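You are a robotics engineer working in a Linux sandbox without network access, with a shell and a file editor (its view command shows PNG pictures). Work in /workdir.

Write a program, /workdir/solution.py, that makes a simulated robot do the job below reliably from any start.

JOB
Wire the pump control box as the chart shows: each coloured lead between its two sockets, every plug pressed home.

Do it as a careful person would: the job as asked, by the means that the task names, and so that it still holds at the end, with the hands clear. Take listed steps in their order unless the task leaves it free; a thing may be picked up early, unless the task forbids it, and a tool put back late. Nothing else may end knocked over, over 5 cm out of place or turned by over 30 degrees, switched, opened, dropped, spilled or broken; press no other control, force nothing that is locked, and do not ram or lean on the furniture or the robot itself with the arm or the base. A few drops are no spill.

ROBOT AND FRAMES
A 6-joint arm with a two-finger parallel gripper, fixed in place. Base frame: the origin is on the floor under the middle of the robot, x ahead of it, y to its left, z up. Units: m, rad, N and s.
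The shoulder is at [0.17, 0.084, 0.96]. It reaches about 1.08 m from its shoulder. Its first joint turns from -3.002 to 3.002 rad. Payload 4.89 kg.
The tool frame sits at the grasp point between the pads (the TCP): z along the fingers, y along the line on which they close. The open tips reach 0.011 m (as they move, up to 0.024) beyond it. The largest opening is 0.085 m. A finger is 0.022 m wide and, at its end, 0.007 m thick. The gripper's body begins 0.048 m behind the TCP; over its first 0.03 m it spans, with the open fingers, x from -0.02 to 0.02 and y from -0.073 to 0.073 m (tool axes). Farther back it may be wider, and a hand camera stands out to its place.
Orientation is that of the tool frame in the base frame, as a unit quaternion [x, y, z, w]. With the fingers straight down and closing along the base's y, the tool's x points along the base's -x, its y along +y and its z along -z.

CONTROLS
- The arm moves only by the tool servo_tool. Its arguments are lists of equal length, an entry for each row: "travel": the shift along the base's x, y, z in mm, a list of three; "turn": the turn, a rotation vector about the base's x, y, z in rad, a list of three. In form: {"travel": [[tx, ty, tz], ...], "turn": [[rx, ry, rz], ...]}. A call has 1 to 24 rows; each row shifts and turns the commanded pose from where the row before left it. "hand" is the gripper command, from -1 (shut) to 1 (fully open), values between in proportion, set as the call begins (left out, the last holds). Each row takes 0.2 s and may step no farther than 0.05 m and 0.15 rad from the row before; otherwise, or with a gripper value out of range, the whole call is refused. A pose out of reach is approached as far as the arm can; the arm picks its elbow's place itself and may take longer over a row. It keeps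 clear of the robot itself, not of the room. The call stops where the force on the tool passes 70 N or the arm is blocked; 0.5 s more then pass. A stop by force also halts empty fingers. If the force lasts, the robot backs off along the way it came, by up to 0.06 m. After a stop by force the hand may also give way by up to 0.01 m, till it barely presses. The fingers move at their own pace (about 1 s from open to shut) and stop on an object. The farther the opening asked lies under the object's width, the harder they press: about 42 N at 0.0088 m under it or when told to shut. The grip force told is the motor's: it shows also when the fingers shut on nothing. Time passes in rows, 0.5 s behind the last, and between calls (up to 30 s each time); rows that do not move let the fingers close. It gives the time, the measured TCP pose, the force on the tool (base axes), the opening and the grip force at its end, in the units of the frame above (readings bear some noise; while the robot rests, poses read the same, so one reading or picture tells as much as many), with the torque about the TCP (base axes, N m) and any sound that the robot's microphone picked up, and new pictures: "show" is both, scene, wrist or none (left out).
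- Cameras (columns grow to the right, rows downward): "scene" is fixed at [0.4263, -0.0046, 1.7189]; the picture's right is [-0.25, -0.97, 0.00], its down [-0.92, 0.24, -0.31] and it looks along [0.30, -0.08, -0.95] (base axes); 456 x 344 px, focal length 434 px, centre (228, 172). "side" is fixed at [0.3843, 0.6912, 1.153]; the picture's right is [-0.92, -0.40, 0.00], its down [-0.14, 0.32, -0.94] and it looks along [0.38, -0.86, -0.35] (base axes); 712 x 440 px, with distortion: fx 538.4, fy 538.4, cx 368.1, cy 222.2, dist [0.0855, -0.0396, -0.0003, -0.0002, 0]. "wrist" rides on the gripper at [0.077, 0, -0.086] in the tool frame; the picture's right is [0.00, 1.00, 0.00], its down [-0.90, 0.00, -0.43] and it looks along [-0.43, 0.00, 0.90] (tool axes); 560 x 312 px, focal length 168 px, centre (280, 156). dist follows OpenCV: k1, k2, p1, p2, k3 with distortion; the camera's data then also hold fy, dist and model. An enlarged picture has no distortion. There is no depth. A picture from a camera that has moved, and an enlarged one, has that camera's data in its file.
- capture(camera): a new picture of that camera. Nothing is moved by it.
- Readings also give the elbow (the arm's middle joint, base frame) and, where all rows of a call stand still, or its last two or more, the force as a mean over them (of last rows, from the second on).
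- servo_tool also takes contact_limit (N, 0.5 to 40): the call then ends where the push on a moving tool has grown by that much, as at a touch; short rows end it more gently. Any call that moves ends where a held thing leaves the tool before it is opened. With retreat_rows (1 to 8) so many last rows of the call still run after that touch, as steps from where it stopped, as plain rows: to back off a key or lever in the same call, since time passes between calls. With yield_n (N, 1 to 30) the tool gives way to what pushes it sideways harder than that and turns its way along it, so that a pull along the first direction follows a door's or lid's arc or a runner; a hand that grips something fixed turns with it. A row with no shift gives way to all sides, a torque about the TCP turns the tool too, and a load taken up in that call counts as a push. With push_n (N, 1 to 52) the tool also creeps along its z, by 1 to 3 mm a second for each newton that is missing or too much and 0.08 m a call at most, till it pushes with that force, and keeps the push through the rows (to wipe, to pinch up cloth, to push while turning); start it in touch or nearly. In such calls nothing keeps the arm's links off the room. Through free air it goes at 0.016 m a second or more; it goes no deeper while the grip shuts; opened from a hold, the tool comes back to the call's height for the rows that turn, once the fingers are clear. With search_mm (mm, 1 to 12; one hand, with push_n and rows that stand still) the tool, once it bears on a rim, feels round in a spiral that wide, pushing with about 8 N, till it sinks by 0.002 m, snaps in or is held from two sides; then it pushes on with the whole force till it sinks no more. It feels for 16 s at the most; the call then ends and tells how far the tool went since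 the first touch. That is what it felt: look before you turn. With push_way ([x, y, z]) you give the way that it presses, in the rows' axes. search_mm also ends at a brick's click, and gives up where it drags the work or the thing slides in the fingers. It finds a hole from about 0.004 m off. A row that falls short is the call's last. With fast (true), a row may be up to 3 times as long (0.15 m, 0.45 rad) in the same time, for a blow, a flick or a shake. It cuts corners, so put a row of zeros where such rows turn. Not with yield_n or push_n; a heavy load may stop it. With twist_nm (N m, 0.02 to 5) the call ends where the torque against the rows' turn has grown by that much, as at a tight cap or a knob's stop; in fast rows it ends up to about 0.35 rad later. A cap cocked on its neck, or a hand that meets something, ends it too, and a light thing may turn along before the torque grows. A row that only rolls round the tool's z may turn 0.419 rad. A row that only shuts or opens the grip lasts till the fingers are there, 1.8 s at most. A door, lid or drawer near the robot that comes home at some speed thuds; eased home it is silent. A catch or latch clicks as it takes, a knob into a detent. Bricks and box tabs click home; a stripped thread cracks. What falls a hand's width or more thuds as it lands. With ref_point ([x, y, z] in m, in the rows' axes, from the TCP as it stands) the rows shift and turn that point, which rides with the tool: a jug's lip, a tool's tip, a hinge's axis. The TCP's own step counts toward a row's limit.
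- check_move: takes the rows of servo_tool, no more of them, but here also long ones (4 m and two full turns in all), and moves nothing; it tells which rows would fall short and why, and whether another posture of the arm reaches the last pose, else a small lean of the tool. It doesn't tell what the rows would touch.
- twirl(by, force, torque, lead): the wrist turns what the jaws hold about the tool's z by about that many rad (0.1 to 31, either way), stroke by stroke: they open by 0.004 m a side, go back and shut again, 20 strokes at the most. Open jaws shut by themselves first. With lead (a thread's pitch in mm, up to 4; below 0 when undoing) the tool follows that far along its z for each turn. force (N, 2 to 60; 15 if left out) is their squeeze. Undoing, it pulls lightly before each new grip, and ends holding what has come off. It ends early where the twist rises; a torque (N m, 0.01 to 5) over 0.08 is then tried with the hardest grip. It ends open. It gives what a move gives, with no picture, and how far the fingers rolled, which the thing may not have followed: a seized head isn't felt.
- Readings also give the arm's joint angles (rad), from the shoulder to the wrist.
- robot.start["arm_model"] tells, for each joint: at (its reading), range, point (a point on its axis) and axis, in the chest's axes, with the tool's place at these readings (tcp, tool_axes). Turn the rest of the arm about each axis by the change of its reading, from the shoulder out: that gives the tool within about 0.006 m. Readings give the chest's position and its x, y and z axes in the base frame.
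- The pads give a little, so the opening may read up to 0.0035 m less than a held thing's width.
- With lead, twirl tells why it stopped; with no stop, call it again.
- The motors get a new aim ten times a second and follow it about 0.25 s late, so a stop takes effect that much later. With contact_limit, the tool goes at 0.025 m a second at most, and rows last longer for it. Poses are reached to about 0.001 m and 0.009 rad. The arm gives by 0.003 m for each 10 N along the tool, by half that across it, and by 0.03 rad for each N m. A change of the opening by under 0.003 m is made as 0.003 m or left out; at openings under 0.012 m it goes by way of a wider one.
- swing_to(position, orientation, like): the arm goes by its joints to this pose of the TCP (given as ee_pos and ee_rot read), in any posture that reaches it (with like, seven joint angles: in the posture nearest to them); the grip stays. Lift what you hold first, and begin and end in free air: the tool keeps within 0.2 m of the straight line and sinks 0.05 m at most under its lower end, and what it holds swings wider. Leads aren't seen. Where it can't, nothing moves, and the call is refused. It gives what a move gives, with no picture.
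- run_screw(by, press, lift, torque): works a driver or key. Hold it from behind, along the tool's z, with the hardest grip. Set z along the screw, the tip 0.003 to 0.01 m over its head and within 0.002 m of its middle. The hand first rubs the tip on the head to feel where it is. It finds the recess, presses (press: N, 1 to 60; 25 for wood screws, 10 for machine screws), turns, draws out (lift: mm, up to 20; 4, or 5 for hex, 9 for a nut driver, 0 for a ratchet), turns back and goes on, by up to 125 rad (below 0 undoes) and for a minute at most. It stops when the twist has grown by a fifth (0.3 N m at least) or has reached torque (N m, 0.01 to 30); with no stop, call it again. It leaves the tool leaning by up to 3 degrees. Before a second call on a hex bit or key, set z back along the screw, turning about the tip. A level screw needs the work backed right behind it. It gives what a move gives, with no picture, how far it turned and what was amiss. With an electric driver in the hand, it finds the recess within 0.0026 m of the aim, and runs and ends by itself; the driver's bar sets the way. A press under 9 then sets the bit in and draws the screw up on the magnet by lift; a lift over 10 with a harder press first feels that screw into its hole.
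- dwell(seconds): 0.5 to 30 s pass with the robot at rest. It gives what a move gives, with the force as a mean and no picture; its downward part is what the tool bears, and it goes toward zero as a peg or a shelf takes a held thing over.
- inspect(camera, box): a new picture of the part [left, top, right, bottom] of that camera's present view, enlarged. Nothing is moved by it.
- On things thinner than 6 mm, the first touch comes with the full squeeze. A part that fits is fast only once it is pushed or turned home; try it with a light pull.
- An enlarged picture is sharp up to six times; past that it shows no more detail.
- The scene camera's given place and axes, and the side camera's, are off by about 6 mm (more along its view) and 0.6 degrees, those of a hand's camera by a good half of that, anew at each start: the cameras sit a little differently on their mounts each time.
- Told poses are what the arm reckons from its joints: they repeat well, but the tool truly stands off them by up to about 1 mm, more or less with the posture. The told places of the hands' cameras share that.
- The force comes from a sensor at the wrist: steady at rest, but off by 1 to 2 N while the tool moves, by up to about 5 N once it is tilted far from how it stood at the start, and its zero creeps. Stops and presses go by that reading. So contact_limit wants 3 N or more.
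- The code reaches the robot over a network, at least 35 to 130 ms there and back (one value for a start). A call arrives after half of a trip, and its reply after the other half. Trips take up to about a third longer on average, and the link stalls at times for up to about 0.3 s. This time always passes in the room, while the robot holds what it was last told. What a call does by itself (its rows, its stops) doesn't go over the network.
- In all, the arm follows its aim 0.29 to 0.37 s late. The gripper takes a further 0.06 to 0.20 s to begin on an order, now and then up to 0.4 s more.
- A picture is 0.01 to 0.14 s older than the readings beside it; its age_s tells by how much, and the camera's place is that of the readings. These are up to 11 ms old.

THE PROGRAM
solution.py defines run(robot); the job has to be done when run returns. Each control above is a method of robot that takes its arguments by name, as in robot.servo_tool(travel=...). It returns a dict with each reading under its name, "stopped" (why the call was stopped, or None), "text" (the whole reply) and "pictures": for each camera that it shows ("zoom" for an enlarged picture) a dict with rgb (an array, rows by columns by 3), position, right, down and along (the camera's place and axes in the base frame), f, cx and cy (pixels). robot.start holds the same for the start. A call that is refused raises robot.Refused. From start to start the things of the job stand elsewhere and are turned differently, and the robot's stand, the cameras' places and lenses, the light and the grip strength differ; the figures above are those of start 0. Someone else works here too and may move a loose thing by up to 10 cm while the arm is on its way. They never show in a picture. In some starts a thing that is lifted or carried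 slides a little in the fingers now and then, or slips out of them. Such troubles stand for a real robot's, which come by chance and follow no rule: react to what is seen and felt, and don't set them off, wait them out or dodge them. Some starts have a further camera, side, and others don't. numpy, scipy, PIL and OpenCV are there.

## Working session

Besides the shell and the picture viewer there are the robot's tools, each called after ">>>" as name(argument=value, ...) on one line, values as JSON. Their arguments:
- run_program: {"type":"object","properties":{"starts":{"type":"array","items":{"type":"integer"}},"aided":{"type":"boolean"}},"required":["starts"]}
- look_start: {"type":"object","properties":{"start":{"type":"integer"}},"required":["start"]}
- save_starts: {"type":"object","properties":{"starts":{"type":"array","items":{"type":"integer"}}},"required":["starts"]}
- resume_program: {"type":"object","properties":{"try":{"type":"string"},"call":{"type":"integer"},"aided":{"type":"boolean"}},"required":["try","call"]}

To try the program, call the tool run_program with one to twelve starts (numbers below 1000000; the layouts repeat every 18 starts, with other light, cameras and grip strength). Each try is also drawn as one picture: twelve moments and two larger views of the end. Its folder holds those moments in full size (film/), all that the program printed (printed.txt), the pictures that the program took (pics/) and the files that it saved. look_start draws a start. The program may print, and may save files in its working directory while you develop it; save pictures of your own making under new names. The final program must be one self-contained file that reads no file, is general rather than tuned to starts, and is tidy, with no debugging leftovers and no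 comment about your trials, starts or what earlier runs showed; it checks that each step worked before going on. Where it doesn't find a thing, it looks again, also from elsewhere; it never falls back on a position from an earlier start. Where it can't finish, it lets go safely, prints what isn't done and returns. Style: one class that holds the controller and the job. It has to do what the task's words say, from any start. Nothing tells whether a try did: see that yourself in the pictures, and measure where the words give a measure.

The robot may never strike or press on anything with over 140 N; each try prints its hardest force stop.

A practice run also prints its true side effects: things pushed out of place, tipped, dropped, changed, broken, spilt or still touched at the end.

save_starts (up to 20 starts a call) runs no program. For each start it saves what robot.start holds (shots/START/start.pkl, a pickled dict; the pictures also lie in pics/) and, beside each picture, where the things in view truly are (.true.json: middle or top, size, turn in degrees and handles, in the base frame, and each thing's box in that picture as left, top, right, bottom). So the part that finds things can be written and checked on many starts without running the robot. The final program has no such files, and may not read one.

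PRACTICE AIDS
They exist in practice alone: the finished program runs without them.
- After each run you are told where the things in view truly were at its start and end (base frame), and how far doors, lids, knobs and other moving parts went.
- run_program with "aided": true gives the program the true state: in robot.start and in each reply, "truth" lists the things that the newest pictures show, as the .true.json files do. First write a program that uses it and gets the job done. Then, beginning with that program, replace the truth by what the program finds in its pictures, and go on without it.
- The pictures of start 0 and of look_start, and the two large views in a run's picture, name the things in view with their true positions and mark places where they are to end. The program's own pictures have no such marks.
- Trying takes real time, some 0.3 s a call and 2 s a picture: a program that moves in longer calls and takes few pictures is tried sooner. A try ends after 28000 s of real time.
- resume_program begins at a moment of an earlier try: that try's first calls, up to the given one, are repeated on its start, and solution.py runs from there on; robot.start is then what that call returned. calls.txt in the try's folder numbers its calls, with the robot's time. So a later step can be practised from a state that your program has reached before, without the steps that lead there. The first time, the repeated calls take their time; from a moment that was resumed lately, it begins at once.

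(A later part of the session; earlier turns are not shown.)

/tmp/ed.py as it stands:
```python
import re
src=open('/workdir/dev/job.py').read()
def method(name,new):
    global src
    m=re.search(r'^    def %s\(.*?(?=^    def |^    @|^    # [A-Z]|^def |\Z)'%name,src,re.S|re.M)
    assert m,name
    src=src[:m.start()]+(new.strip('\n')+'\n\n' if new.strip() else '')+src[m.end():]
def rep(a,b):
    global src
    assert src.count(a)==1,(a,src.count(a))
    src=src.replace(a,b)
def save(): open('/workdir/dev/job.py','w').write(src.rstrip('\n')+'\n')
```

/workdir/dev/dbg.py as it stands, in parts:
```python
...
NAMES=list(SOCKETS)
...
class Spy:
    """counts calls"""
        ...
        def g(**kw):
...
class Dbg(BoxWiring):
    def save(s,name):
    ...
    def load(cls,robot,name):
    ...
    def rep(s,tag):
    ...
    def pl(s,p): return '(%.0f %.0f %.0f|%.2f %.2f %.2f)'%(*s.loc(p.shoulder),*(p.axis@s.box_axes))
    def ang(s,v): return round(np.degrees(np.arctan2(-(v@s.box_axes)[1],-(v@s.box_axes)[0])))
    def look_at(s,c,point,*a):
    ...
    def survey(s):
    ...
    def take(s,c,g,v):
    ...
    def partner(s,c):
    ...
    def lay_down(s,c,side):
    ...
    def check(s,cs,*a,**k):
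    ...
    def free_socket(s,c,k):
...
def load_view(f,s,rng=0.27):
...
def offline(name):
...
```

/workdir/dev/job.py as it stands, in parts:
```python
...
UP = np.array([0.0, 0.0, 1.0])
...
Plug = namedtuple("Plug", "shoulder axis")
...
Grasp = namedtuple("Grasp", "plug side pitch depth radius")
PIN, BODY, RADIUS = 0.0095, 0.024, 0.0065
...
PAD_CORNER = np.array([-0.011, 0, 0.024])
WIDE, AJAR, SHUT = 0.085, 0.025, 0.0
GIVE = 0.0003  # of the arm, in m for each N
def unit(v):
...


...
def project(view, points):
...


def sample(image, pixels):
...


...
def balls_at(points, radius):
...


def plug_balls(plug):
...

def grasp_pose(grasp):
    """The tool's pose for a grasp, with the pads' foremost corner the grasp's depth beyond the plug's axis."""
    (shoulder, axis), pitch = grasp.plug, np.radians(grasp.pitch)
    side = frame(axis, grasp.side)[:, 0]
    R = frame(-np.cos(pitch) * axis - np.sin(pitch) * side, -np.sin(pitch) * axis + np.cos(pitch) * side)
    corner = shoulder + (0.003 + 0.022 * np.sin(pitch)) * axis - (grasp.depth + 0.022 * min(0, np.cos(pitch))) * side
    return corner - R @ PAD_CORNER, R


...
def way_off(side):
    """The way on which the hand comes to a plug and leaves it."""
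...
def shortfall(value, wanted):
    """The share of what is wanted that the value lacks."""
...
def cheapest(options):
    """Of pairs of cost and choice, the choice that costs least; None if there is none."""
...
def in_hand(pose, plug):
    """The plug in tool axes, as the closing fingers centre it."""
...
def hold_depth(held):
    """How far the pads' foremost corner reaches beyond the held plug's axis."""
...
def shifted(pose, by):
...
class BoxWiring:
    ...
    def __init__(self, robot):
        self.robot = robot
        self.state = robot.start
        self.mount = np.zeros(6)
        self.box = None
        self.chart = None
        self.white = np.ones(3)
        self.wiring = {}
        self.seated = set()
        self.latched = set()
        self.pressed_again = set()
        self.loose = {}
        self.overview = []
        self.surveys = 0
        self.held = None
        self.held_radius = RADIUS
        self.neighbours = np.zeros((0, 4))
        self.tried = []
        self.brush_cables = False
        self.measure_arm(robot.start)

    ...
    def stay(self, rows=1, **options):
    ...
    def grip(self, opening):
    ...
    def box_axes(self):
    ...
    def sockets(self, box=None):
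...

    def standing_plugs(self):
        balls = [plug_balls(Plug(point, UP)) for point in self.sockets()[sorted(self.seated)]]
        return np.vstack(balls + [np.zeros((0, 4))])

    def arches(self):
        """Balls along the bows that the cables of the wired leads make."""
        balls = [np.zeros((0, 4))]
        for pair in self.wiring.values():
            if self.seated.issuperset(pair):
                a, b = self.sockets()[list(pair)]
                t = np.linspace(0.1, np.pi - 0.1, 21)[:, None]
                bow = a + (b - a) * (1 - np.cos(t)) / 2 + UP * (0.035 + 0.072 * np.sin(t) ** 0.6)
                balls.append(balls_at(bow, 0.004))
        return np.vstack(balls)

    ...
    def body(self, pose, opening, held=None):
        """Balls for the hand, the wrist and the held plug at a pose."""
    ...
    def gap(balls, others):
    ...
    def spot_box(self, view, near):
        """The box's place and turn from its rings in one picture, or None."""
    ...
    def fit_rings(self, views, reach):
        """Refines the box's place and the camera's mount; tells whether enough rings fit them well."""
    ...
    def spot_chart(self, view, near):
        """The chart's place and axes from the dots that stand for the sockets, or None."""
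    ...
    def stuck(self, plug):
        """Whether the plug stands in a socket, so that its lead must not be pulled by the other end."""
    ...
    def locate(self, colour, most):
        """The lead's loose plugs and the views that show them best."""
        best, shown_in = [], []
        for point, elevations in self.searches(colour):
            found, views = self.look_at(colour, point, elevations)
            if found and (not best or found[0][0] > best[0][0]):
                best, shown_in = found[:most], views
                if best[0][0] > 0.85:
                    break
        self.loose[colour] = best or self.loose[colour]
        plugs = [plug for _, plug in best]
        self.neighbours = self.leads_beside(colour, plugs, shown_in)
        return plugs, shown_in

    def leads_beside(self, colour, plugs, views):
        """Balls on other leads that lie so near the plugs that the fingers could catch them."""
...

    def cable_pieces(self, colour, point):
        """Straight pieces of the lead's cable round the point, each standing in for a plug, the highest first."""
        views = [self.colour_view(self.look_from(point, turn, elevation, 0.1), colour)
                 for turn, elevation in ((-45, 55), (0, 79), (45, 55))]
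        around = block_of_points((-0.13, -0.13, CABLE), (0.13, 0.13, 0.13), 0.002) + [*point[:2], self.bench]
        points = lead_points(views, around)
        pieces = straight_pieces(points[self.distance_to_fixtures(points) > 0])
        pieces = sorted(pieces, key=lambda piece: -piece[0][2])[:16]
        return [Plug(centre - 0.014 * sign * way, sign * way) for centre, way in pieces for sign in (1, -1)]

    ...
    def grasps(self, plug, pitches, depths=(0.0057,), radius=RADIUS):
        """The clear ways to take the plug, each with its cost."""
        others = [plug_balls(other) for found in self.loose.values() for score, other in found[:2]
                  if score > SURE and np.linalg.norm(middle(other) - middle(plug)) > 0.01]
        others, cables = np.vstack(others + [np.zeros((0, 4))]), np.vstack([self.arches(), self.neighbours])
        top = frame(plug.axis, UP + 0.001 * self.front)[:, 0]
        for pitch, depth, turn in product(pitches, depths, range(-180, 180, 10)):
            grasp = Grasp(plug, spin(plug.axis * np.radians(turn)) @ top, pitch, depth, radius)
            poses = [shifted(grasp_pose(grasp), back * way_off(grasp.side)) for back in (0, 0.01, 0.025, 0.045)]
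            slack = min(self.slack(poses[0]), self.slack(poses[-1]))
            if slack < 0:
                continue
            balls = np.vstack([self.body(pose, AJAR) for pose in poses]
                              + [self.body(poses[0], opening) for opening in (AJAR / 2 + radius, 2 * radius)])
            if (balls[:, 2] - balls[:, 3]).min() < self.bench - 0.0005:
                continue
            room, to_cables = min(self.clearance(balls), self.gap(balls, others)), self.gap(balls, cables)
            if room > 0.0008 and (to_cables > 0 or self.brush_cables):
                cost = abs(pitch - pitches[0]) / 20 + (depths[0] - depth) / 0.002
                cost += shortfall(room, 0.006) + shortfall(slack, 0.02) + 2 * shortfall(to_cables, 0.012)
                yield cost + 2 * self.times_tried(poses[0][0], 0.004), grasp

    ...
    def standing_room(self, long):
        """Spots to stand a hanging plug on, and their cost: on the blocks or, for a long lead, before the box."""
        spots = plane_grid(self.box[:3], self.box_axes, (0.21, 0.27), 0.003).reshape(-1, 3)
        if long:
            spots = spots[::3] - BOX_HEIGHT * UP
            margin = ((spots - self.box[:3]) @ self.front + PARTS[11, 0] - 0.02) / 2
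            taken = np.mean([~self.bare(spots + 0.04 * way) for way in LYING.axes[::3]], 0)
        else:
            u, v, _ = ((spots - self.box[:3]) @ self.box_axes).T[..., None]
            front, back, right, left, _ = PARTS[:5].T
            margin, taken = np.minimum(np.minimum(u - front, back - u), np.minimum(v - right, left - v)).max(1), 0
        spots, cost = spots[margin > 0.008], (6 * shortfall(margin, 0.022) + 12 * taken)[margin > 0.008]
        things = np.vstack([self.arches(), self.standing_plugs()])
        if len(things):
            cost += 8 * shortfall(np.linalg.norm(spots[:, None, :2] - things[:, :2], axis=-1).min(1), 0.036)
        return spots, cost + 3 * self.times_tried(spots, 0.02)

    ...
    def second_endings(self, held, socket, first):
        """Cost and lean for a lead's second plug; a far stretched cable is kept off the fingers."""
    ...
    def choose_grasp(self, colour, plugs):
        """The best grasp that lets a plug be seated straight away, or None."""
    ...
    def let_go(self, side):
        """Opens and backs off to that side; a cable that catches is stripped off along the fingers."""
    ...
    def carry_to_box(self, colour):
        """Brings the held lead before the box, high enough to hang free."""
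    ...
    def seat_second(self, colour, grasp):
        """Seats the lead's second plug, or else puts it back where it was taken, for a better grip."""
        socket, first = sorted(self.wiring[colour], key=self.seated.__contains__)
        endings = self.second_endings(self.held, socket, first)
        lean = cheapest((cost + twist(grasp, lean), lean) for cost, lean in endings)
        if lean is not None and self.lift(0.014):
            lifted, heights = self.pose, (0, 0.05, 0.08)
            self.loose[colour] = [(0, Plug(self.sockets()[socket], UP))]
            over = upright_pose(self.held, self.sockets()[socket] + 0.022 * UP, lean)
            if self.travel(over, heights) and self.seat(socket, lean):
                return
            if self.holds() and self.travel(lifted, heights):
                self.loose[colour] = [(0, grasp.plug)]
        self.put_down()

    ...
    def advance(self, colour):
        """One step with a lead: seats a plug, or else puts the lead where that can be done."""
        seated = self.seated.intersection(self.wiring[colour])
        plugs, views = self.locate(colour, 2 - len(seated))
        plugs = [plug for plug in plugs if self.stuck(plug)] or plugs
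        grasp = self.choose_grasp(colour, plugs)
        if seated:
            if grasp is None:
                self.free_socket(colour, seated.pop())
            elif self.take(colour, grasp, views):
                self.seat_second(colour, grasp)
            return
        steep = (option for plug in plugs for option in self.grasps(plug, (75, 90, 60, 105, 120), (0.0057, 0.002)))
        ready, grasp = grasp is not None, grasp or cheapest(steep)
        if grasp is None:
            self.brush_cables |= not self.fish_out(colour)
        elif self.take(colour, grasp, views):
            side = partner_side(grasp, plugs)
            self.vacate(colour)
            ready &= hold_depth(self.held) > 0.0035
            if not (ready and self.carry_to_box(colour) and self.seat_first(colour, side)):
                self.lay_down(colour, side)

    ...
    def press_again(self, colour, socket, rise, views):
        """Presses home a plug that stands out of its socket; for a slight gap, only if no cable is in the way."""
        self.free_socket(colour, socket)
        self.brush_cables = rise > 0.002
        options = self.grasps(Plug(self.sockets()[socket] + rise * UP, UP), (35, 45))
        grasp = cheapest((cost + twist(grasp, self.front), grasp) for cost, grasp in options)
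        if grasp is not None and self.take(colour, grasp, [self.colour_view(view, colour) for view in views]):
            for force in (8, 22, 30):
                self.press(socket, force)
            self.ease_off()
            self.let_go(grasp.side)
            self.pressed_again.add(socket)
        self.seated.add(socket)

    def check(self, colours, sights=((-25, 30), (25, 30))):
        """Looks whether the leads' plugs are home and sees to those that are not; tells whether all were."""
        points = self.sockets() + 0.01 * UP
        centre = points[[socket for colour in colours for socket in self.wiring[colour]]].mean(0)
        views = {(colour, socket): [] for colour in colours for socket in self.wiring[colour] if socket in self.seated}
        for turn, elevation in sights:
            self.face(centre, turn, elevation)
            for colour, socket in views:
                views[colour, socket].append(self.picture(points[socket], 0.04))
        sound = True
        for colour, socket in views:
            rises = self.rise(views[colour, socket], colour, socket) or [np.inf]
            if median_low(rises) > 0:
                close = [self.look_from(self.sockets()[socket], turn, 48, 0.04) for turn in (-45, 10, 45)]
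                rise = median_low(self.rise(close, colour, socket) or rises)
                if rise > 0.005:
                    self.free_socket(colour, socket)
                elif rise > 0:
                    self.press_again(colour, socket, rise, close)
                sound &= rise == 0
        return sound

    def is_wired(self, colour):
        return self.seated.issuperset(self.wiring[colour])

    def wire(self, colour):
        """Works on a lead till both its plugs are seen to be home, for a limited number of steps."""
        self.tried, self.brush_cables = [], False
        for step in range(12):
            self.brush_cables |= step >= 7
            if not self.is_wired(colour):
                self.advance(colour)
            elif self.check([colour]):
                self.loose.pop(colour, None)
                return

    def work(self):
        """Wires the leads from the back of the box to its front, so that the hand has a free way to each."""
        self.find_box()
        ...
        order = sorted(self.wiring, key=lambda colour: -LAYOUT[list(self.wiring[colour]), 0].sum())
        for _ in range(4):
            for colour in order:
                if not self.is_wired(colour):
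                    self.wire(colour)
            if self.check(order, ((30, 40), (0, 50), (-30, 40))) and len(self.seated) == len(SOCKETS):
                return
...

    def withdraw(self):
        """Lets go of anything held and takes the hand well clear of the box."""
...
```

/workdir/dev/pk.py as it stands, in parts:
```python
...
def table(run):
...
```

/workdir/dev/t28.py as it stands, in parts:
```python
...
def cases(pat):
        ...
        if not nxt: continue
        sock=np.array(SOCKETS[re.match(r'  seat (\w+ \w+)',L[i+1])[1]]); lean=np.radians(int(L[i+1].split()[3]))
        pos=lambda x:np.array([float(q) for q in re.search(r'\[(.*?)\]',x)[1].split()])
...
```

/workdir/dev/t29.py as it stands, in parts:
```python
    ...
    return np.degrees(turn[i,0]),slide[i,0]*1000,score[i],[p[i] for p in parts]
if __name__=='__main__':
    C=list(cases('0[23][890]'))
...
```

View /workdir/dev/m1.png

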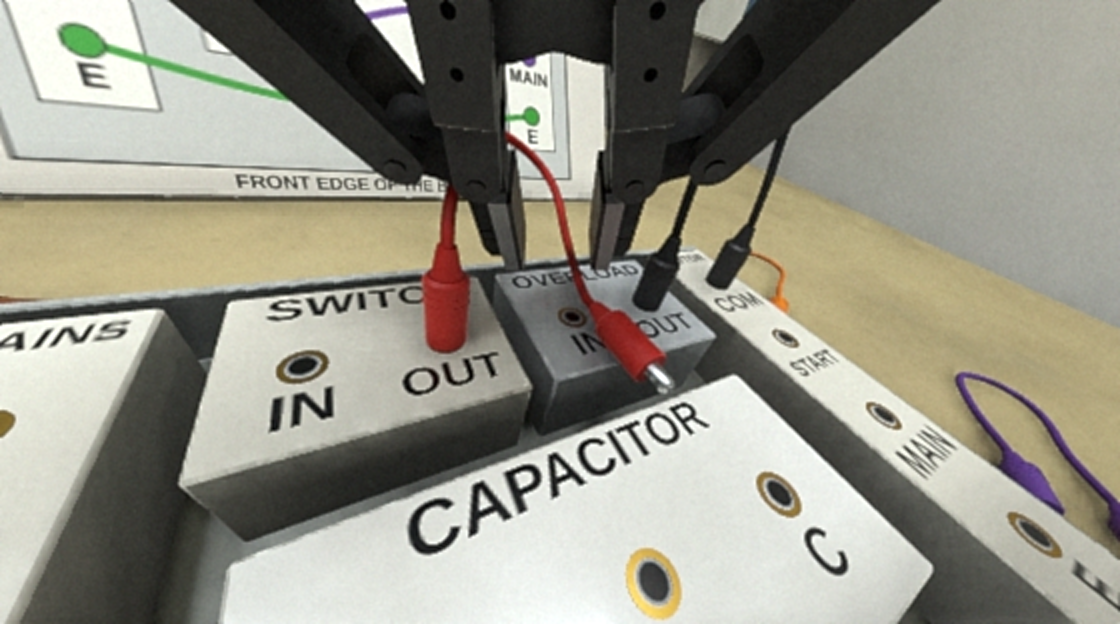

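```bash
cd /workdir; cat > dev/rebuild.py <<'E'
import sys; sys.path.insert(0,'/workdir/dev')
from dbg import *
import pk
def rebuild(run,seated=()):
    """state of a plain run from its first pictures"""
    T=pk.table(run); ks=sorted(T); s=offline('035_start49_check'); s.mount=np.zeros(6); s.latched=set(seated); s.seated=set(seated); s.loose={}; s.overview=[]; s.held=None; s.chart=None
    v=load_view(T[ks[0]],s); aim=v['eye']+v['axes'][:,2]*(0.78-v['eye'][2])/v['axes'][2,2]
    s.box=s.spot_box(v,aim); vs=[load_view(T[k],s) for k in ks[2:6]]
    near = s.box[:3] - 0.27 * s.front + 0.08 * UP; v=load_view(T[ks[1]],s); s.chart=o,ax=s.spot_chart(v,near)
    m=np.array([(u, w, 0) for u in np.linspace(-0.1, 0.1, 9) for w in (-0.19, 0.19)]); s.white=np.median(sample(cv2.blur(v['rgb'],(3,3)), project(v, o + m @ ax.T)), 0)
    assert [s.fit_rings(vs,r) for r in (0.012,0.004)][1]
    return s,T
def replay_look(s,T,colour,ks,point):
    it=iter(ks); s.look_from=lambda *a: load_view(T[next(it)],s)
    s.state={'ee_pos':[0,0,0],'ee_rot':[0,0,0,1],'opening':AJAR}
    r=s.look_at(colour,point,(0,0)); del s.look_from; return r
E
cat > /tmp/a.py <<'E'
import sys; sys.path.insert(0,'/workdir/dev')
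from rebuild import *
s,T=rebuild('042_start113',(6,7,4)); s.robot.n=0; s.save('113_red')
P={}
for ks in ((146,148),(157,159),(187,189),(198,200),(236,238),(291,293)):
    found,views=replay_look(s,T,'red',ks,s.sockets()[5]+0.02*s.front)
    p=found[0][1]; P[ks[0]]=p
    for b in (False,True):
        s.brush_cables=b; G=sorted(s.grasps(p,(35,45,25,60,75)),key=lambda x:x[0]); g=s.choose_grasp('red',[p])
        print('   brush',b,len(G),[(round(c,1),g.pitch,s.ang(g.side),round(g.side[2],1)) for c,g in G[:4]],'chosen',g and (g.pitch,s.ang(g.side),round(g.side[2],1)))
pickle.dump(P,open('/tmp/P113.pkl','wb'))
for pitch in (25,35,45,60,75):
    p=Plug(s.sockets()[5],UP); g=Grasp(p,s.front,pitch,0.0057,RADIUS); print(pitch,[(s.ang(l),round(c,1)) for c,l in s.second_endings(in_hand(grasp_pose(g),p),5,4)])
E
python3 /tmp/a.py 2>&1 | sed 's/np.float64//g'; grep -c "take False" runs/03[245]_start*/log.txt | tr '\n' ' '
```

```text
== 113_red call 0
#0 look red [ 33. -24.   0.] (0, 0) ['1.00 (74 -26 9|0.23 0.09 0.97)']
   brush False 18 [((0.0), 35, -68, (-0.0)), ((0.2), 35, -29, (0.2)), ((0.5), 45, -68, (-0.0)), ((0.5), 25, -68, (-0.0))] chosen (35, -29, (0.2))
   brush True 60 [((0.0), 35, -68, (-0.0)), ((0.2), 35, -29, (0.2)), ((0.5), 45, -68, (-0.0)), ((0.5), 25, -68, (-0.0))] chosen (35, -29, (0.2))
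#0 look red [ 33. -24.   0.] (0, 0) ['0.94 (17 -36 4|0.97 0.11 0.23)']
   brush False 0 [] chosen None
   brush True 5 [((5.7), 75, -31, (1.0)), ((6.2), 75, 6, (1.0)), ((6.8), 75, 44, (1.0)), ((7.0), 60, 6, (1.0))] chosen None
#0 look red [ 33. -24.   0.] (0, 0) ['0.94 (32 -18 6|0.95 -0.06 0.29)']
   brush False 1 [((3.9), 45, -55, (0.9))] chosen (45, -55, (0.9))
   brush True 10 [((3.9), 45, -55, (0.9)), ((4.0), 45, -34, (0.9)), ((4.4), 45, -3, (1.0)), ((5.5), 75, -34, (0.9))] chosen (45, -55, (0.9))
#0 look red [ 33. -24.   0.] (0, 0) ['0.73 (3 -28 6|0.96 0.28 -0.00)']
   brush False 2 [((2.0), 60, -74, (0.9)), ((3.3), 60, -74, (0.9))] chosen None
   brush True 6 [((2.0), 60, -74, (0.9)), ((3.3), 60, -74, (0.9)), ((5.1), 60, -74, (1.0)), ((6.3), 75, -74, (1.0))] chosen None
#0 look red [ 33. -24.   0.] (0, 0) ['0.77 (16 -51 10|0.94 0.32 -0.14)']
   brush False 0 [] chosen None
   brush True 0 [] chosen None
#0 look red [ 33. -24.   0.] (0, 0) ['0.95 (-1 4 8|0.95 -0.28 -0.16)']
   brush False 0 [] chosen None
   brush True 1 [((7.7), 60, 116, (1.0))] chosen None
25 [(-90, (0.9)), (-45, (1.1)), (-30, (0.7)), (-15, (0.2)), (0, (0.9)), (15, (3.1)), (90, (8.0))]
35 [(-90, (0.9)), (-30, (0.9)), (-15, (0.2)), (0, (0.1)), (15, (2.0)), (90, (9.4))]
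45 [(-90, (1.0)), (-30, (1.0)), (-15, (0.2)), (0, (0.1)), (15, (0.9)), (90, (9.1))]
60 []
75 []
runs/032_start11/log.txt:3 runs/032_start14/log.txt:2 runs/032_start3/log.txt:0 runs/032_start6/log.txt:1 runs/034_start1/log.txt:0 runs/034_start10/log.txt:0 runs/034_start13/log.txt:0 runs/034_start8/log.txt:0 runs/035_start31/log.txt:0 runs/035_start36/log.txt:0 runs/035_start38/log.txt:0 runs/035_start40/log.txt:0 runs/035_start41/log.txt:0 runs/035_start49/log.txt:3 runs/035_start52/log.txt:0 runs/035_start53/log.txt:0 
```

```bash
cd /workdir; cat > solution.py <<'E'
import sys; sys.path.insert(0,'/workdir/dev')
from dbg import *
def run(robot):
    s=Dbg.load(robot,'113_red'); s.robot.n=197; s.stay(); s.survey(); s.grip(AJAR); s.save('113_red')
    s.free_socket('red',4)
    plugs,views=s.locate('red',2); plugs=[p for p in plugs if s.stuck(p)]
    g=s.choose_grasp('red',plugs); s.take('red',g,views); s.carry_to_box('red'); s.partner('red')
    s.lay_down('red',0)
    for i in range(4):
        if not s.is_wired('red'): s.advance('red')
    s.check(['red']); s.withdraw()
E
```

```text
(no output)
```

>>> resume_program(try="042_start113", call=197)

```text
start 113: the program crashed; ended at 380 s after 15 calls; force stops 0; side effects: none; picture: runs/044_start113/film.png
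truly, at the start (base frame, m): brown lead middle [0.909, 0.302, 0.743]; brown plug middle [0.91, 0.239, 0.746], turned -18.0 degrees; brown plug middle [0.87, 0.252, 0.746], turned -18.0 degrees; red lead middle [0.778, 0.393, 0.743]; red plug middle [0.807, 0.337, 0.746], turned 8.0 degrees; red plug middle [0.766, 0.331, 0.746], turned 8.0 degrees; blue lead middle [0.738, 0.32, 0.743]; blue plug middle [0.777, 0.265, 0.746], turned 15.0 degrees; blue plug middle [0.737, 0.254, 0.746], turned 15.0 degrees; green lead middle [0.65, 0.44, 0.742]; green plug middle [0.629, 0.347, 0.746], turned -25.0 degrees; green plug middle [0.591, 0.364, 0.746], turned -25.0 degrees; black lead middle [0.969, -0.095, 0.743]; black plug middle [0.991, -0.035, 0.746], turned 0.0 degrees; black plug middle [0.949, -0.035, 0.746], turned 0.0 degrees; orange lead middle [0.877, -0.176, 0.743]
truly, at the end (base frame, m): brown lead middle [0.909, 0.302, 0.743]; brown plug middle [0.91, 0.239, 0.746], turned -18.0 degrees; brown plug middle [0.87, 0.252, 0.746], turned -18.0 degrees; red lead middle [0.863, 0.044, 0.793]; red plug middle [0.809, 0.041, 0.788], turned -61.0 degrees; red plug middle [0.826, 0.079, 0.789], turned -150.0 degrees; blue lead middle [0.738, 0.32, 0.743]; blue plug middle [0.777, 0.265, 0.746], turned 15.0 degrees; blue plug middle [0.737, 0.254, 0.746], turned 15.0 degrees; green lead middle [0.65, 0.44, 0.742]; green plug middle [0.629, 0.347, 0.746], turned -25.0 degrees; green plug middle [0.591, 0.364, 0.746], turned -25.0 degrees; black lead middle [0.83, -0.008, 0.853]; black plug middle [0.823, 0.018, 0.794], turned 66.0 degrees; black plug middle [0.828, -0.036, 0.794], turned 37.0 degrees; orange lead middle [0.877, -0.176, 0.743]
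#207 survey brown:0.99,0.98,0.47 red:0.79,0.77 orange:0.97,0.97,0.56 green:1.00,1.00,0.56 blue:1.00,0.99,0.56 purple:0.99,0.98,0.55
== 113_red call 208
#208 FREE red switch OUT
#212 look red [53. 24. 12.] (22, 13) ['0.93 (52 10 6|0.31 -0.95 0.08)', '0.85 (29 -44 6|0.88 0.47 -0.00)']
Traceback (most recent call last):
  File "solution.py", line 7, in run
    g=s.choose_grasp('red',plugs); s.take('red',g,views); s.carry_to_box('red'); s.partner('red')
                                   ~~~~~~^^^^^^^^^^^^^^^
  File "/workdir/dev/dbg.py", line 39, in take
    r=super().take(c,g,v); print(f'#{s.robot.n}  take',r,s.loc(g.plug.shoulder).round(),g.pitch,s.ang(g.side),round(hold_depth(s.held)*1000,1) if r else '',s.state['opening']); return r
  File "/workdir/dev/job.py", line 1149, in take
    pose, way = grasp_pose(grasp), way_off(grasp.side)
                ~~~~~~~~~~^^^^^^^
  File "/workdir/dev/job.py", line 415, in grasp_pose
    (shoulder, axis), pitch = grasp.plug, np.radians(grasp.pitch)
                              ^^^^^^^^^^
AttributeError: 'NoneType' object has no attribute 'plug'
```

```bash
cd /workdir; sed -n '195,212p' runs/044_start113/calls.txt | tr '\n' ';'; python3 dev/pk.py 044_start113 4 0.7 146-150 165 173 187-212
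```

```text
195 347.5 s servo_tool;196 350.5 s servo_tool;197 354.1 s servo_tool;198 355.0 s servo_tool;199 356.7 s servo_tool;200 359.2 s servo_tool;201 359.3 s inspect;202 359.4 s inspect;203 361.8 s servo_tool;204 361.9 s inspect;205 365.2 s servo_tool;206 365.3 s inspect;207 365.4 s inspect;208 374.8 s servo_tool;209 377.4 s servo_tool;210 377.5 s inspect;211 379.8 s servo_tool;212 379.9 s inspect;
```

View /workdir/dev/m1.png

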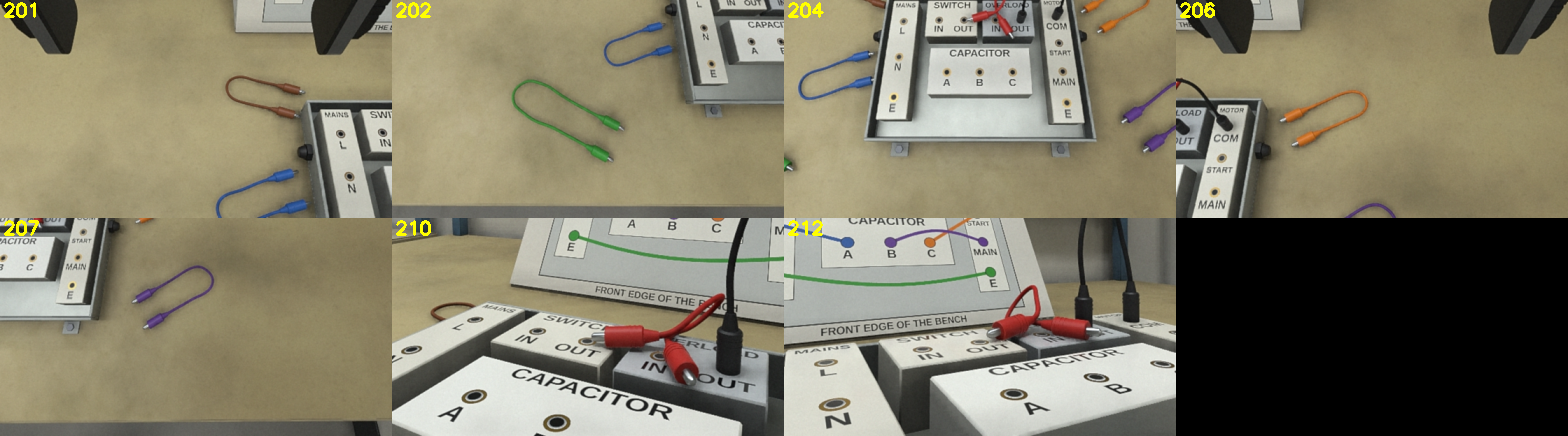

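```bash
cd /workdir; cat > /tmp/e1.py <<'E'
exec(open('/tmp/ed.py').read())
rep('''def grasp_pose(grasp):''','''def cable_balls(a, b):
    """Balls along the bow that the cable makes between these two plugs."""
    t = np.linspace(0.1, np.pi - 0.1, 21)[:, None]
    share, out = (1 - np.cos(t)) / 2, 0.035 + 0.072 * np.sin(t) ** 0.6
    return balls_at((1 - share) * (a.shoulder + out * a.axis) + share * (b.shoulder + out * b.axis), 0.004)


def grasp_pose(grasp):''')
method('standing_plugs','''
    def home(self, socket):
        """A plug as it stands when it is home in the socket."""
        return Plug(self.sockets()[socket], UP)

    def standing_plugs(self):
        return np.vstack([NO_BALLS] + [plug_balls(self.home(socket)) for socket in self.seated])
''')
method('arches','''
    def arches(self):
        """Balls along the cables of the wired leads."""
        wired = [pair for pair in self.wiring.values() if self.seated.issuperset(pair)]
        return np.vstack([NO_BALLS] + [cable_balls(self.home(a), self.home(b)) for a, b in wired])
''')
rep('''WIDE, AJAR, SHUT =''','''NO_BALLS = np.zeros((0, 4))
WIDE, AJAR, SHUT =''')
rep("self.neighbours = np.zeros((0, 4))","self.neighbours = NO_BALLS")
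rep("np.vstack(others + [np.zeros((0, 4))])","np.vstack([NO_BALLS] + others)")
src=src.replace("Plug(self.sockets()[socket], UP)","self.home(socket)").replace("        return self.home(socket)\n\n    def standing","        return Plug(self.sockets()[socket], UP)\n\n    def standing")
save()
E
python3 /tmp/e1.py; grep -n "home(socket)" dev/job.py | cut -c1-110
cat > /tmp/own.py <<'E'
import sys; sys.path.insert(0,'/workdir/dev')
from dbg import *
import re,glob,collections
def cases(runs):
    for d in runs:
        run=os.path.basename(d); L=open(d+'/log.txt').read().split('\n'); s=None; first=None
        for i,l in enumerate(L):
            m=re.match(r'== (\S+)_(\w+) call',l)
            if m and m[2]!='check': s=offline(m[1]+'_'+m[2]); c=m[2]; first=None; base=set(s.seated)-set(s.wiring[c])
            if s is None: continue
            m=re.match(r'  seat (\w+ \w+) ',l)
            if m: last=NAMES.index(m[1])
            if 'snap' in l and 'press' in l: first=last if first is None else -1
            if 'FREE' in l: first=None
            m=re.search(r"look (\w+) .*?\['([\d.]+) \((\S+) (\S+) (\S+)\|(\S+) (\S+) (\S+)\)",l)
            if m and first is not None and first>=0:
                nxt=next((x for x in L[i+1:] if x.startswith('#') and 'servo' not in x),'')
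                if ' look ' in nxt or 'survey' in nxt: continue
                x=np.array(m.groups()[2:],float); s.seated=base|{first}; s.loose={}
                yield run,s,c,first,Plug(s.box[:3]+s.box_axes@x[:3]/1000,s.box_axes@unit(x[3:])),nxt
def own_gap(s,g,first):
    poses=[shifted(grasp_pose(g),b*way_off(g.side)) for b in (0,0.01,0.025,0.045)]
    return s.gap(np.vstack([s.body(p,AJAR) for p in poses]),cable_balls(s.home(first),g.plug))
if __name__=='__main__':
    D=collections.defaultdict(list)
    for run,s,c,first,p,nxt in cases(sorted(glob.glob('/workdir/runs/03[245]_start*'))):
        g=s.choose_grasp(c,[p])
        if g is None: continue
        x=own_gap(s,g,first)*1000; D[c].append(x)
        if x<3 or 'False' in nxt: print(run[:3],run[9:],c,s.pl(p),g.pitch,s.ang(g.side),round(x),nxt.split('take')[-1][:6])
    for c in D: print(c,len(D[c]),np.percentile(D[c],[0,10,50,90]).round())
    s=offline('113_red'); P=pickle.load(open('/tmp/P113.pkl','rb'))
    for k in (146,187): g=s.choose_grasp('red',[P[k]]); print(k,own_gap(s,g,4))
    print([(s.ang(g.side),g.pitch,round(float(c),1),round(own_gap(s,g,4)*1000)) for c,g in s.grasps(P[146],(35,45))])
E
python3 /tmp/own.py
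```

```text
658:        return np.vstack([NO_BALLS] + [plug_balls(self.home(socket)) for socket in self.seated])
1241:            in_hole = self.push_home(socket)
1298:            self.loose[colour] = [(0, self.home(socket))]
1335:        self.loose[colour] = [(0, self.home(socket))]
032 11 black (56 -114 8|0.41 0.23 0.88) 35 -4 -7  True 
032 11 black (63 -114 8|0.38 0.22 0.90) 35 -3 -10  True 
032 11 black (63 -115 7|0.49 0.23 0.84) 35 -9 -17  False
032 11 black (51 -116 6|0.79 0.28 0.54) 35 1 -21  False
032 11 black (42 -114 6|0.92 0.28 0.28) 35 17 -17  True 
032 11 black (52 -110 5|0.91 0.13 0.38) 35 8 -14  True 
032 11 black (51 -110 5|0.91 0.10 0.39) 35 6 -14  True 
032 11 red (60 -26 9|0.00 0.09 1.00) 35 -11 2  True 
032 11 red (52 -23 8|0.41 0.03 0.91) 35 -28 -14  False
032 11 brown (65 58 9|-0.06 0.20 0.98) 35 -13 -1  True 
032 11 green (-182 -3 -36|0.25 -0.97 0.00) 45 14 -1  True 
032 14 black (46 -111 8|0.73 0.05 0.68) 35 -11 -20  False
032 14 black (38 -110 6|0.92 0.20 0.34) 45 12 -18  False
032 14 black (56 -123 6|0.85 0.31 0.42) 45 -3 -21  True 
032 14 red (51 24 9|0.29 -0.04 0.96) 35 3 1  True 
032 14 green (-176 -11 -36|0.27 -0.96 0.00) 45 16 -1  True 
032 14 green (-177 -5 -37|0.42 -0.82 0.39) 35 -87 -15  True 
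032 3 black (80 -82 6|0.23 0.84 0.49) 35 111 -19  True 
032 3 red (60 -26 10|0.05 0.09 0.99) 35 -10 1  True 
032 3 purple (-146 -81 -17|0.91 0.09 0.40) 45 29 -4  True 
032 6 red (61 -26 10|-0.05 0.10 0.99) 35 -14 0  True 
032 6 brown (62 59 10|0.02 0.19 0.98) 35 -16 -4  True 
032 6 blue (-15 111 7|0.59 -0.56 0.58) 45 -11 -16  True 
032 6 blue (-23 94 7|0.67 -0.42 0.61) 45 -16 -13  True 
032 6 blue (-34 111 9|0.53 -0.11 0.84) 35 0 -8  False
032 6 blue (-44 119 7|0.73 -0.47 0.49) 45 4 -10  True 
032 6 green (-191 55 -37|0.88 0.14 0.45) 35 48 0  True 
034 10 red (61 -24 10|-0.01 0.08 1.00) 35 -14 -1  True 
034 10 green (-181 76 -37|0.89 -0.07 0.44) 35 35 2  True 
034 13 red (61 -27 10|0.07 0.12 0.99) 35 -21 -8  True 
034 13 blue (-53 72 3|0.03 1.00 0.06) 35 87 -10  True 
034 8 red (62 -27 9|0.00 0.08 1.00) 35 -21 -6  True 
035 31 red (63 -24 9|0.08 0.07 0.99) 35 -19 -9  True 
035 36 red (59 -26 10|0.05 0.11 0.99) 35 -15 -3  True 
035 36 brown (62 60 10|0.00 0.18 0.98) 35 -10 1  True 
035 38 green (-184 32 -35|0.85 0.27 0.46) 35 56 2  True 
035 40 red (60 -25 10|-0.01 0.08 1.00) 35 -14 0  True 
035 41 green (-184 68 -35|0.90 0.12 0.43) 35 48 -4  True 
035 49 red (59 -25 10|0.04 0.09 1.00) 35 -15 -2  True 
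035 53 red (63 -27 9|-0.01 0.12 0.99) 35 -16 -4  True 
035 53 green (-171 93 -36|0.27 -0.96 0.00) 45 16 -4  True 
black 27 [-21. -19.  18.  18.]
red 18 [-14.  -9.   0.  13.]
brown 20 [-4.  1. 11. 18.]
orange 19 [14. 17. 18. 18.]
blue 22 [-16. -10.  18.  18.]
purple 20 [-4. 17. 18. 20.]
green 18 [-15.  -4.   4.   9.]
146 -0.014209379776391405Traceback (most recent call last):
  File "/tmp/own.py", line 33, in <module>
    for k in (146,187): g=s.choose_grasp('red',[P[k]]); print(k,own_gap(s,g,4))
                                                                ~~~~~~~^^^^^^^
  File "/tmp/own.py", line 22, in own_gap
    poses=[shifted(grasp_pose(g),b*way_off(g.side)) for b in (0,0.01,0.025,0.045)]
                   ~~~~~~~~~~^^^
  File "/workdir/dev/job.py", line 423, in grasp_pose
    (shoulder, axis), pitch = grasp.plug, np.radians(grasp.pitch)
                              ^^^^^^^^^^
AttributeError: 'NoneType' object has no attribute 'plug'
```

```bash
cd /workdir; cat > /tmp/e1.py <<'E'
exec(open('/tmp/ed.py').read())
rep('''            cost += 8 * shortfall(np.linalg.norm(spots[:, None, :2] - things[:, :2], axis=-1).min(1), 0.036)
''','''            fingers = spots + 0.012 * self.front
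            cost += 8 * shortfall(np.linalg.norm(fingers[:, None, :2] - things[:, :2], axis=-1).min(1), 0.05)
''')
rep('''        self.neighbours = self.leads_beside(colour, plugs, shown_in)
''','''        self.neighbours = np.vstack([self.leads_beside(colour, plugs, shown_in), self.own_cable(colour, plugs)])
''')
rep('''    def cable_pieces(self, colour, point):''','''    def own_cable(self, colour, plugs):
        """Balls on the cable from the lead's seated plug to its loose one, shrunk by as much as it safely gives way."""
        ends = product(self.seated.intersection(self.wiring[colour]), plugs)
        return np.vstack([NO_BALLS] + [cable_balls(self.home(socket), plug) for socket, plug in ends]) - [0, 0, 0, 0.01]

    def cable_pieces(self, colour, point):''')
rep('''        """One step with a lead: seats a plug, or else puts the lead where that can be done."""''',
'''        """One step with a lead: seats a plug, or else lays the lead flat where that can be done."""''')
rep('''            ready &= hold_depth(self.held) > 0.0035
''','''            ready &= hold_depth(self.held) > 0.0035 and not self.stuck(grasp.plug)
''')
rep('''                sound &= rise == 0
        return sound
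''','''                sound &= rise == 0
        if sound:
            self.latched.update(socket for _, socket in views)
        return sound
''')
rep('''            elif self.check([colour]):
''','''            elif self.check([colour] + [other for other in self.wiring if other != colour and self.in_doubt(other)]):
''')
rep('''    def wire(self, colour):''','''    def in_doubt(self, colour):
        return not self.latched.issuperset(self.seated.intersection(self.wiring[colour]))

    def wire(self, colour):''')
rep('''        for _ in range(4):
            for colour in order:
                if not self.is_wired(colour):
                    self.wire(colour)
''','''        turns = [colour for colour in order for _ in range(3)]
        for _ in range(4):
            while due := [colour for colour in turns if not self.is_wired(colour)]:
                turns.remove(due[0])
                self.wire(due[0])
''')
save()
E
python3 /tmp/e1.py; awk 'length>120' dev/job.py; sed -n '/def check/,/def withdraw/p' dev/job.py
```

```text
    def check(self, colours, sights=((-25, 30), (25, 30))):
        """Looks whether the leads' plugs are home and sees to those that are not; tells whether all were."""
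        points = self.sockets() + 0.01 * UP
        centre = points[[socket for colour in colours for socket in self.wiring[colour]]].mean(0)
        views = {(colour, socket): [] for colour in colours for socket in self.wiring[colour] if socket in self.seated}
        for turn, elevation in sights:
            self.face(centre, turn, elevation)
            for colour, socket in views:
                views[colour, socket].append(self.picture(points[socket], 0.04))
        sound = True
        for colour, socket in views:
            rises = self.rise(views[colour, socket], colour, socket) or [np.inf]
            if median_low(rises) > 0:
                close = [self.look_from(self.sockets()[socket], turn, 48, 0.04) for turn in (-45, 10, 45)]
                rise = median_low(self.rise(close, colour, socket) or rises)
                if rise > 0.005:
                    self.free_socket(colour, socket)
                elif rise > 0:
                    self.press_again(colour, socket, rise, close)
                sound &= rise == 0
        if sound:
            self.latched.update(socket for _, socket in views)
        return sound

    def is_wired(self, colour):
        return self.seated.issuperset(self.wiring[colour])

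    def in_doubt(self, colour):
        return not self.latched.issuperset(self.seated.intersection(self.wiring[colour]))

    def wire(self, colour):
        """Works on a lead till both its plugs are seen to be home, for a limited number of steps."""
        self.tried, self.brush_cables = [], False
        for step in range(12):
            self.brush_cables |= step >= 7
            if not self.is_wired(colour):
                self.advance(colour)
            elif self.check([colour] + [other for other in self.wiring if other != colour and self.in_doubt(other)]):
                self.loose.pop(colour, None)
                return

    def work(self):
        """Wires the leads from the back of the box to its front, so that the hand has a free way to each."""
        self.find_box()
        self.read_chart()
        self.calibrate()
        self.survey()
        order = sorted(self.wiring, key=lambda colour: -LAYOUT[list(self.wiring[colour]), 0].sum())
        turns = [colour for colour in order for _ in range(3)]
        for _ in range(4):
            while due := [colour for colour in turns if not self.is_wired(colour)]:
                turns.remove(due[0])
                self.wire(due[0])
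            if self.check(order, ((30, 40), (0, 50), (-30, 40))) and len(self.seated) == len(SOCKETS):
                return
        empty = [name for socket, name in enumerate(SOCKETS) if socket not in self.seated]
        raise Unfinished("no plug is home in " + ", ".join(empty) if empty else "a plug is not quite home")

    def withdraw(self):
```

```bash
cd /workdir; cat > /tmp/e1.py <<'E'
exec(open('/tmp/ed.py').read())
rep('''        self.brush_cables = rise > 0.002
''','''        self.neighbours, self.brush_cables = NO_BALLS, rise > 0.002
''')
save()
E
python3 /tmp/e1.py
cat >> dev/dbg.py <<'E'

class Crush(Dbg):
    """takes the second plug of some leads with the grasp that hits its cable most"""
    def __init__(s,r):
        super().__init__(r); n=int(s.name.split('start')[-1]); c=[('red','blue'),('black','purple'),('brown','orange'),('red','green')][n%4]; s.todo={k:2 for k in c}
    def advance(s,c):
        seated=s.seated.intersection(s.wiring[c])
        if not seated or not s.todo.get(c): return super().advance(c)
        s.todo[c]-=1; first=seated.pop()
        plugs,views=s.locate(c,1); s.neighbours=NO_BALLS
        def gap(g): return s.gap(np.vstack([s.body(shifted(grasp_pose(g),b*way_off(g.side)),AJAR) for b in (0,0.02)]),cable_balls(s.home(first),g.plug))
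        g=cheapest((gap(g)+0.002*x,g) for p in plugs for x,g in s.grasps(p,(35,25,45,60)))
        if g is None: return
        print('  CRUSH',c,g.pitch,s.ang(g.side),round(gap(g)*1000))
        if s.take(c,g,views): s.let_go(g.side)
E
sed -i 's/Dbg(Spy/Crush(Spy/' /dev/null; cat > solution.py <<'E'
import sys; sys.path.insert(0,'/workdir/dev')
from dbg import *
def run(robot):
    Crush(Spy(robot)).run()
E
```

```text
sed: couldn't edit /dev/null: not a regular file
```

>>> run_program(starts=[4,5,6,7])

```text
start 4: the program ran to its end; ended at 908 s after 552 calls; force stops 0; side effects: none; picture: runs/045_start4/film.png
truly, at the start (base frame, m): brown lead middle [0.771, 0.263, 0.743]; brown plug middle [0.813, 0.216, 0.746], turned 22.0 degrees; brown plug middle [0.775, 0.198, 0.746], turned 22.0 degrees; red lead middle [0.718, 0.238, 0.743]; red plug middle [0.722, 0.174, 0.746], turned -16.0 degrees; red plug middle [0.681, 0.187, 0.746], turned -16.0 degrees; blue lead middle [0.602, 0.292, 0.743]; blue plug middle [0.625, 0.23, 0.746], turned 2.0 degrees; blue plug middle [0.583, 0.229, 0.746], turned 2.0 degrees; green lead middle [0.528, 0.272, 0.742]; green plug middle [0.526, 0.177, 0.746], turned -14.0 degrees; green plug middle [0.485, 0.187, 0.746], turned -14.0 degrees; black lead middle [0.744, -0.34, 0.743]; black plug middle [0.79, -0.297, 0.746], turned -27.0 degrees; black plug middle [0.754, -0.277, 0.746], turned -31.0 degrees; orange lead middle [0.755, -0.264, 0.743]
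truly, at the end (base frame, m): brown lead middle [0.726, 0.069, 0.854]; brown plug middle [0.723, 0.042, 0.794], turned -157.0 degrees; brown plug middle [0.721, 0.096, 0.794], turned -158.0 degrees; red lead middle [0.728, -0.02, 0.854]; red plug middle [0.723, -0.044, 0.794], turned -157.0 degrees; red plug middle [0.723, 0.004, 0.794], turned -171.0 degrees; blue lead middle [0.666, 0.057, 0.853]; blue plug middle [0.643, 0.026, 0.794], turned -159.0 degrees; blue plug middle [0.665, 0.096, 0.794], turned 167.0 degrees; green lead middle [0.622, -0.02, 0.832]; green plug middle [0.602, -0.136, 0.794], turned -12.0 degrees; green plug middle [0.609, 0.096, 0.794], turned 114.0 degrees; black lead middle [0.73, -0.108, 0.854]; black plug middle [0.723, -0.082, 0.794], turned 22.0 degrees; black plug middle [0.728, -0.136, 0.794], turned 23.0 degrees; orange lead middle [0.678, -0.092, 0.854]
looks 21 surveys 1 presses 19 laid 3 take-fails 2 no-partner 0 freed 0 again 1 pops 0 servo 3 travel 0
#551 CHECK True  All leads are wired as the chart shows.

start 5: the program ran to its end; ended at 1262 s after 727 calls; force stops 0; side effects: none; picture: runs/045_start5/film.png
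truly, at the start (base frame, m): brown lead middle [0.909, 0.303, 0.743]; brown plug middle [0.91, 0.239, 0.746], turned -18.0 degrees; brown plug middle [0.87, 0.252, 0.746], turned -18.0 degrees; red lead middle [0.778, 0.394, 0.743]; red plug middle [0.807, 0.337, 0.746], turned 8.0 degrees; red plug middle [0.765, 0.331, 0.746], turned 8.0 degrees; blue lead middle [0.738, 0.32, 0.743]; blue plug middle [0.777, 0.266, 0.746], turned 15.0 degrees; blue plug middle [0.737, 0.255, 0.746], turned 15.0 degrees; green lead middle [0.649, 0.44, 0.742]; green plug middle [0.629, 0.347, 0.746], turned -25.0 degrees; green plug middle [0.591, 0.365, 0.746], turned -25.0 degrees; black lead middle [0.969, -0.095, 0.743]; black plug middle [0.991, -0.035, 0.746], turned 0.0 degrees; black plug middle [0.949, -0.034, 0.746], turned 0.0 degrees; orange lead middle [0.878, -0.176, 0.743]
truly, at the end (base frame, m): brown lead middle [0.827, 0.168, 0.854]; brown plug middle [0.823, 0.142, 0.794], turned -168.0 degrees; brown plug middle [0.821, 0.196, 0.794], turned -172.0 degrees; red lead middle [0.827, 0.08, 0.854]; red plug middle [0.823, 0.056, 0.794], turned -157.0 degrees; red plug middle [0.823, 0.104, 0.794], turned -157.0 degrees; blue lead middle [0.76, 0.16, 0.855]; blue plug middle [0.743, 0.126, 0.794], turned 161.0 degrees; blue plug middle [0.765, 0.196, 0.794], turned 158.0 degrees; green lead middle [0.721, 0.08, 0.831]; green plug middle [0.702, -0.036, 0.794], turned -7.0 degrees; green plug middle [0.709, 0.196, 0.794], turned 113.0 degrees; black lead middle [0.835, -0.004, 0.852]; black plug middle [0.823, 0.018, 0.794], turned 24.0 degrees; black plug middle [0.828, -0.036, 0.794], turned 52.0 degrees; orange lead middle [0.775, 0.007, 0.855]
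looks 54 surveys 5 presses 15 laid 4 take-fails 4 no-partner 1 freed 1 again 0 pops 1 servo 9 travel 0
#726 CHECK True  All leads are wired as the chart shows.

start 6: the program ran to its end; ended at 877 s after 520 calls; force stops 0; side effects: none; picture: runs/045_start6/film.png
truly, at the start (base frame, m): brown lead middle [0.795, 0.319, 0.743]; brown plug middle [0.844, 0.277, 0.746], turned 31.0 degrees; brown plug middle [0.808, 0.256, 0.746], turned 31.0 degrees; red lead middle [0.714, 0.311, 0.743]; red plug middle [0.754, 0.261, 0.746], turned 19.0 degrees; red plug middle [0.714, 0.248, 0.746], turned 19.0 degrees; blue lead middle [0.66, 0.354, 0.743]; blue plug middle [0.673, 0.29, 0.746], turned -7.0 degrees; blue plug middle [0.631, 0.294, 0.746], turned -7.0 degrees; green lead middle [0.511, 0.281, 0.742]; green plug middle [0.557, 0.197, 0.746], turned 16.0 degrees; green plug middle [0.517, 0.186, 0.746], turned 16.0 degrees; black lead middle [0.853, -0.238, 0.743]; black plug middle [0.833, -0.178, 0.746], turned 38.0 degrees; black plug middle [0.8, -0.203, 0.746], turned 38.0 degrees; orange lead middle [0.739, -0.241, 0.743]
truly, at the end (base frame, m): brown lead middle [0.778, 0.119, 0.854]; brown plug middle [0.773, 0.092, 0.794], turned -156.0 degrees; brown plug middle [0.771, 0.146, 0.794], turned -175.0 degrees; red lead middle [0.778, 0.03, 0.854]; red plug middle [0.773, 0.006, 0.794], turned -157.0 degrees; red plug middle [0.773, 0.054, 0.794], turned -161.0 degrees; blue lead middle [0.711, 0.11, 0.855]; blue plug middle [0.693, 0.076, 0.794], turned -160.0 degrees; blue plug middle [0.716, 0.146, 0.794], turned -172.0 degrees; green lead middle [0.674, 0.028, 0.834]; green plug middle [0.652, -0.086, 0.794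], turned -64.0 degrees; green plug middle [0.659, 0.146, 0.794], turned 113.0 degrees; black lead middle [0.779, -0.059, 0.854]; black plug middle [0.773, -0.032, 0.794], turned 21.0 degrees; black plug middle [0.778, -0.086, 0.794], turned 23.0 degrees; orange lead middle [0.728, -0.036, 0.851]
looks 22 surveys 2 presses 16 laid 1 take-fails 1 no-partner 0 freed 0 again 1 pops 0 servo 1 travel 0
#519 CHECK True  All leads are wired as the chart shows.

start 7: the program ran to its end; ended at 868 s after 512 calls; force stops 0; side effects: none; picture: runs/045_start7/film.png
truly, at the start (base frame, m): brown lead middle [0.994, 0.277, 0.743]; brown plug middle [1.011, 0.215, 0.746], turned -4.0 degrees; brown plug middle [0.969, 0.218, 0.746], turned -4.0 degrees; red lead middle [0.861, 0.375, 0.743]; red plug middle [0.877, 0.313, 0.746], turned -5.0 degrees; red plug middle [0.835, 0.317, 0.746], turned -5.0 degrees; blue lead middle [0.758, 0.405, 0.743]; blue plug middle [0.778, 0.342, 0.746], turned -1.0 degrees; blue plug middle [0.736, 0.343, 0.746], turned 0.0 degrees; green lead middle [0.622, 0.282, 0.742]; green plug middle [0.677, 0.204, 0.746], turned 22.0 degrees; green plug middle [0.639, 0.188, 0.746], turned 23.0 degrees; black lead middle [0.937, -0.208, 0.743]; black plug middle [0.953, -0.146, 0.746], turned 6.0 degrees; black plug middle [0.911, -0.15, 0.746], turned 6.0 degrees; orange lead middle [0.812, -0.26, 0.743]
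truly, at the end (base frame, m): brown lead middle [0.877, 0.168, 0.854]; brown plug middle [0.873, 0.142, 0.794], turned -160.0 degrees; brown plug middle [0.871, 0.196, 0.794], turned -172.0 degrees; red lead middle [0.876, 0.078, 0.854]; red plug middle [0.873, 0.056, 0.794], turned -164.0 degrees; red plug middle [0.873, 0.104, 0.794], turned -172.0 degrees; blue lead middle [0.81, 0.157, 0.855]; blue plug middle [0.793, 0.126, 0.794], turned 166.0 degrees; blue plug middle [0.815, 0.196, 0.794], turned 157.0 degrees; green lead middle [0.775, 0.076, 0.835]; green plug middle [0.752, -0.036, 0.794], turned -67.0 degrees; green plug middle [0.759, 0.196, 0.794], turned 113.0 degrees; black lead middle [0.88, -0.009, 0.854]; black plug middle [0.873, 0.018, 0.794], turned 29.0 degrees; black plug middle [0.878, -0.036, 0.794], turned 37.0 degrees; orange lead middle [0.823, 0.005, 0.856]
looks 21 surveys 1 presses 14 laid 3 take-fails 2 no-partner 0 freed 0 again 0 pops 0 servo 3 travel 0
#511 CHECK True  All leads are wired as the chart shows.
```

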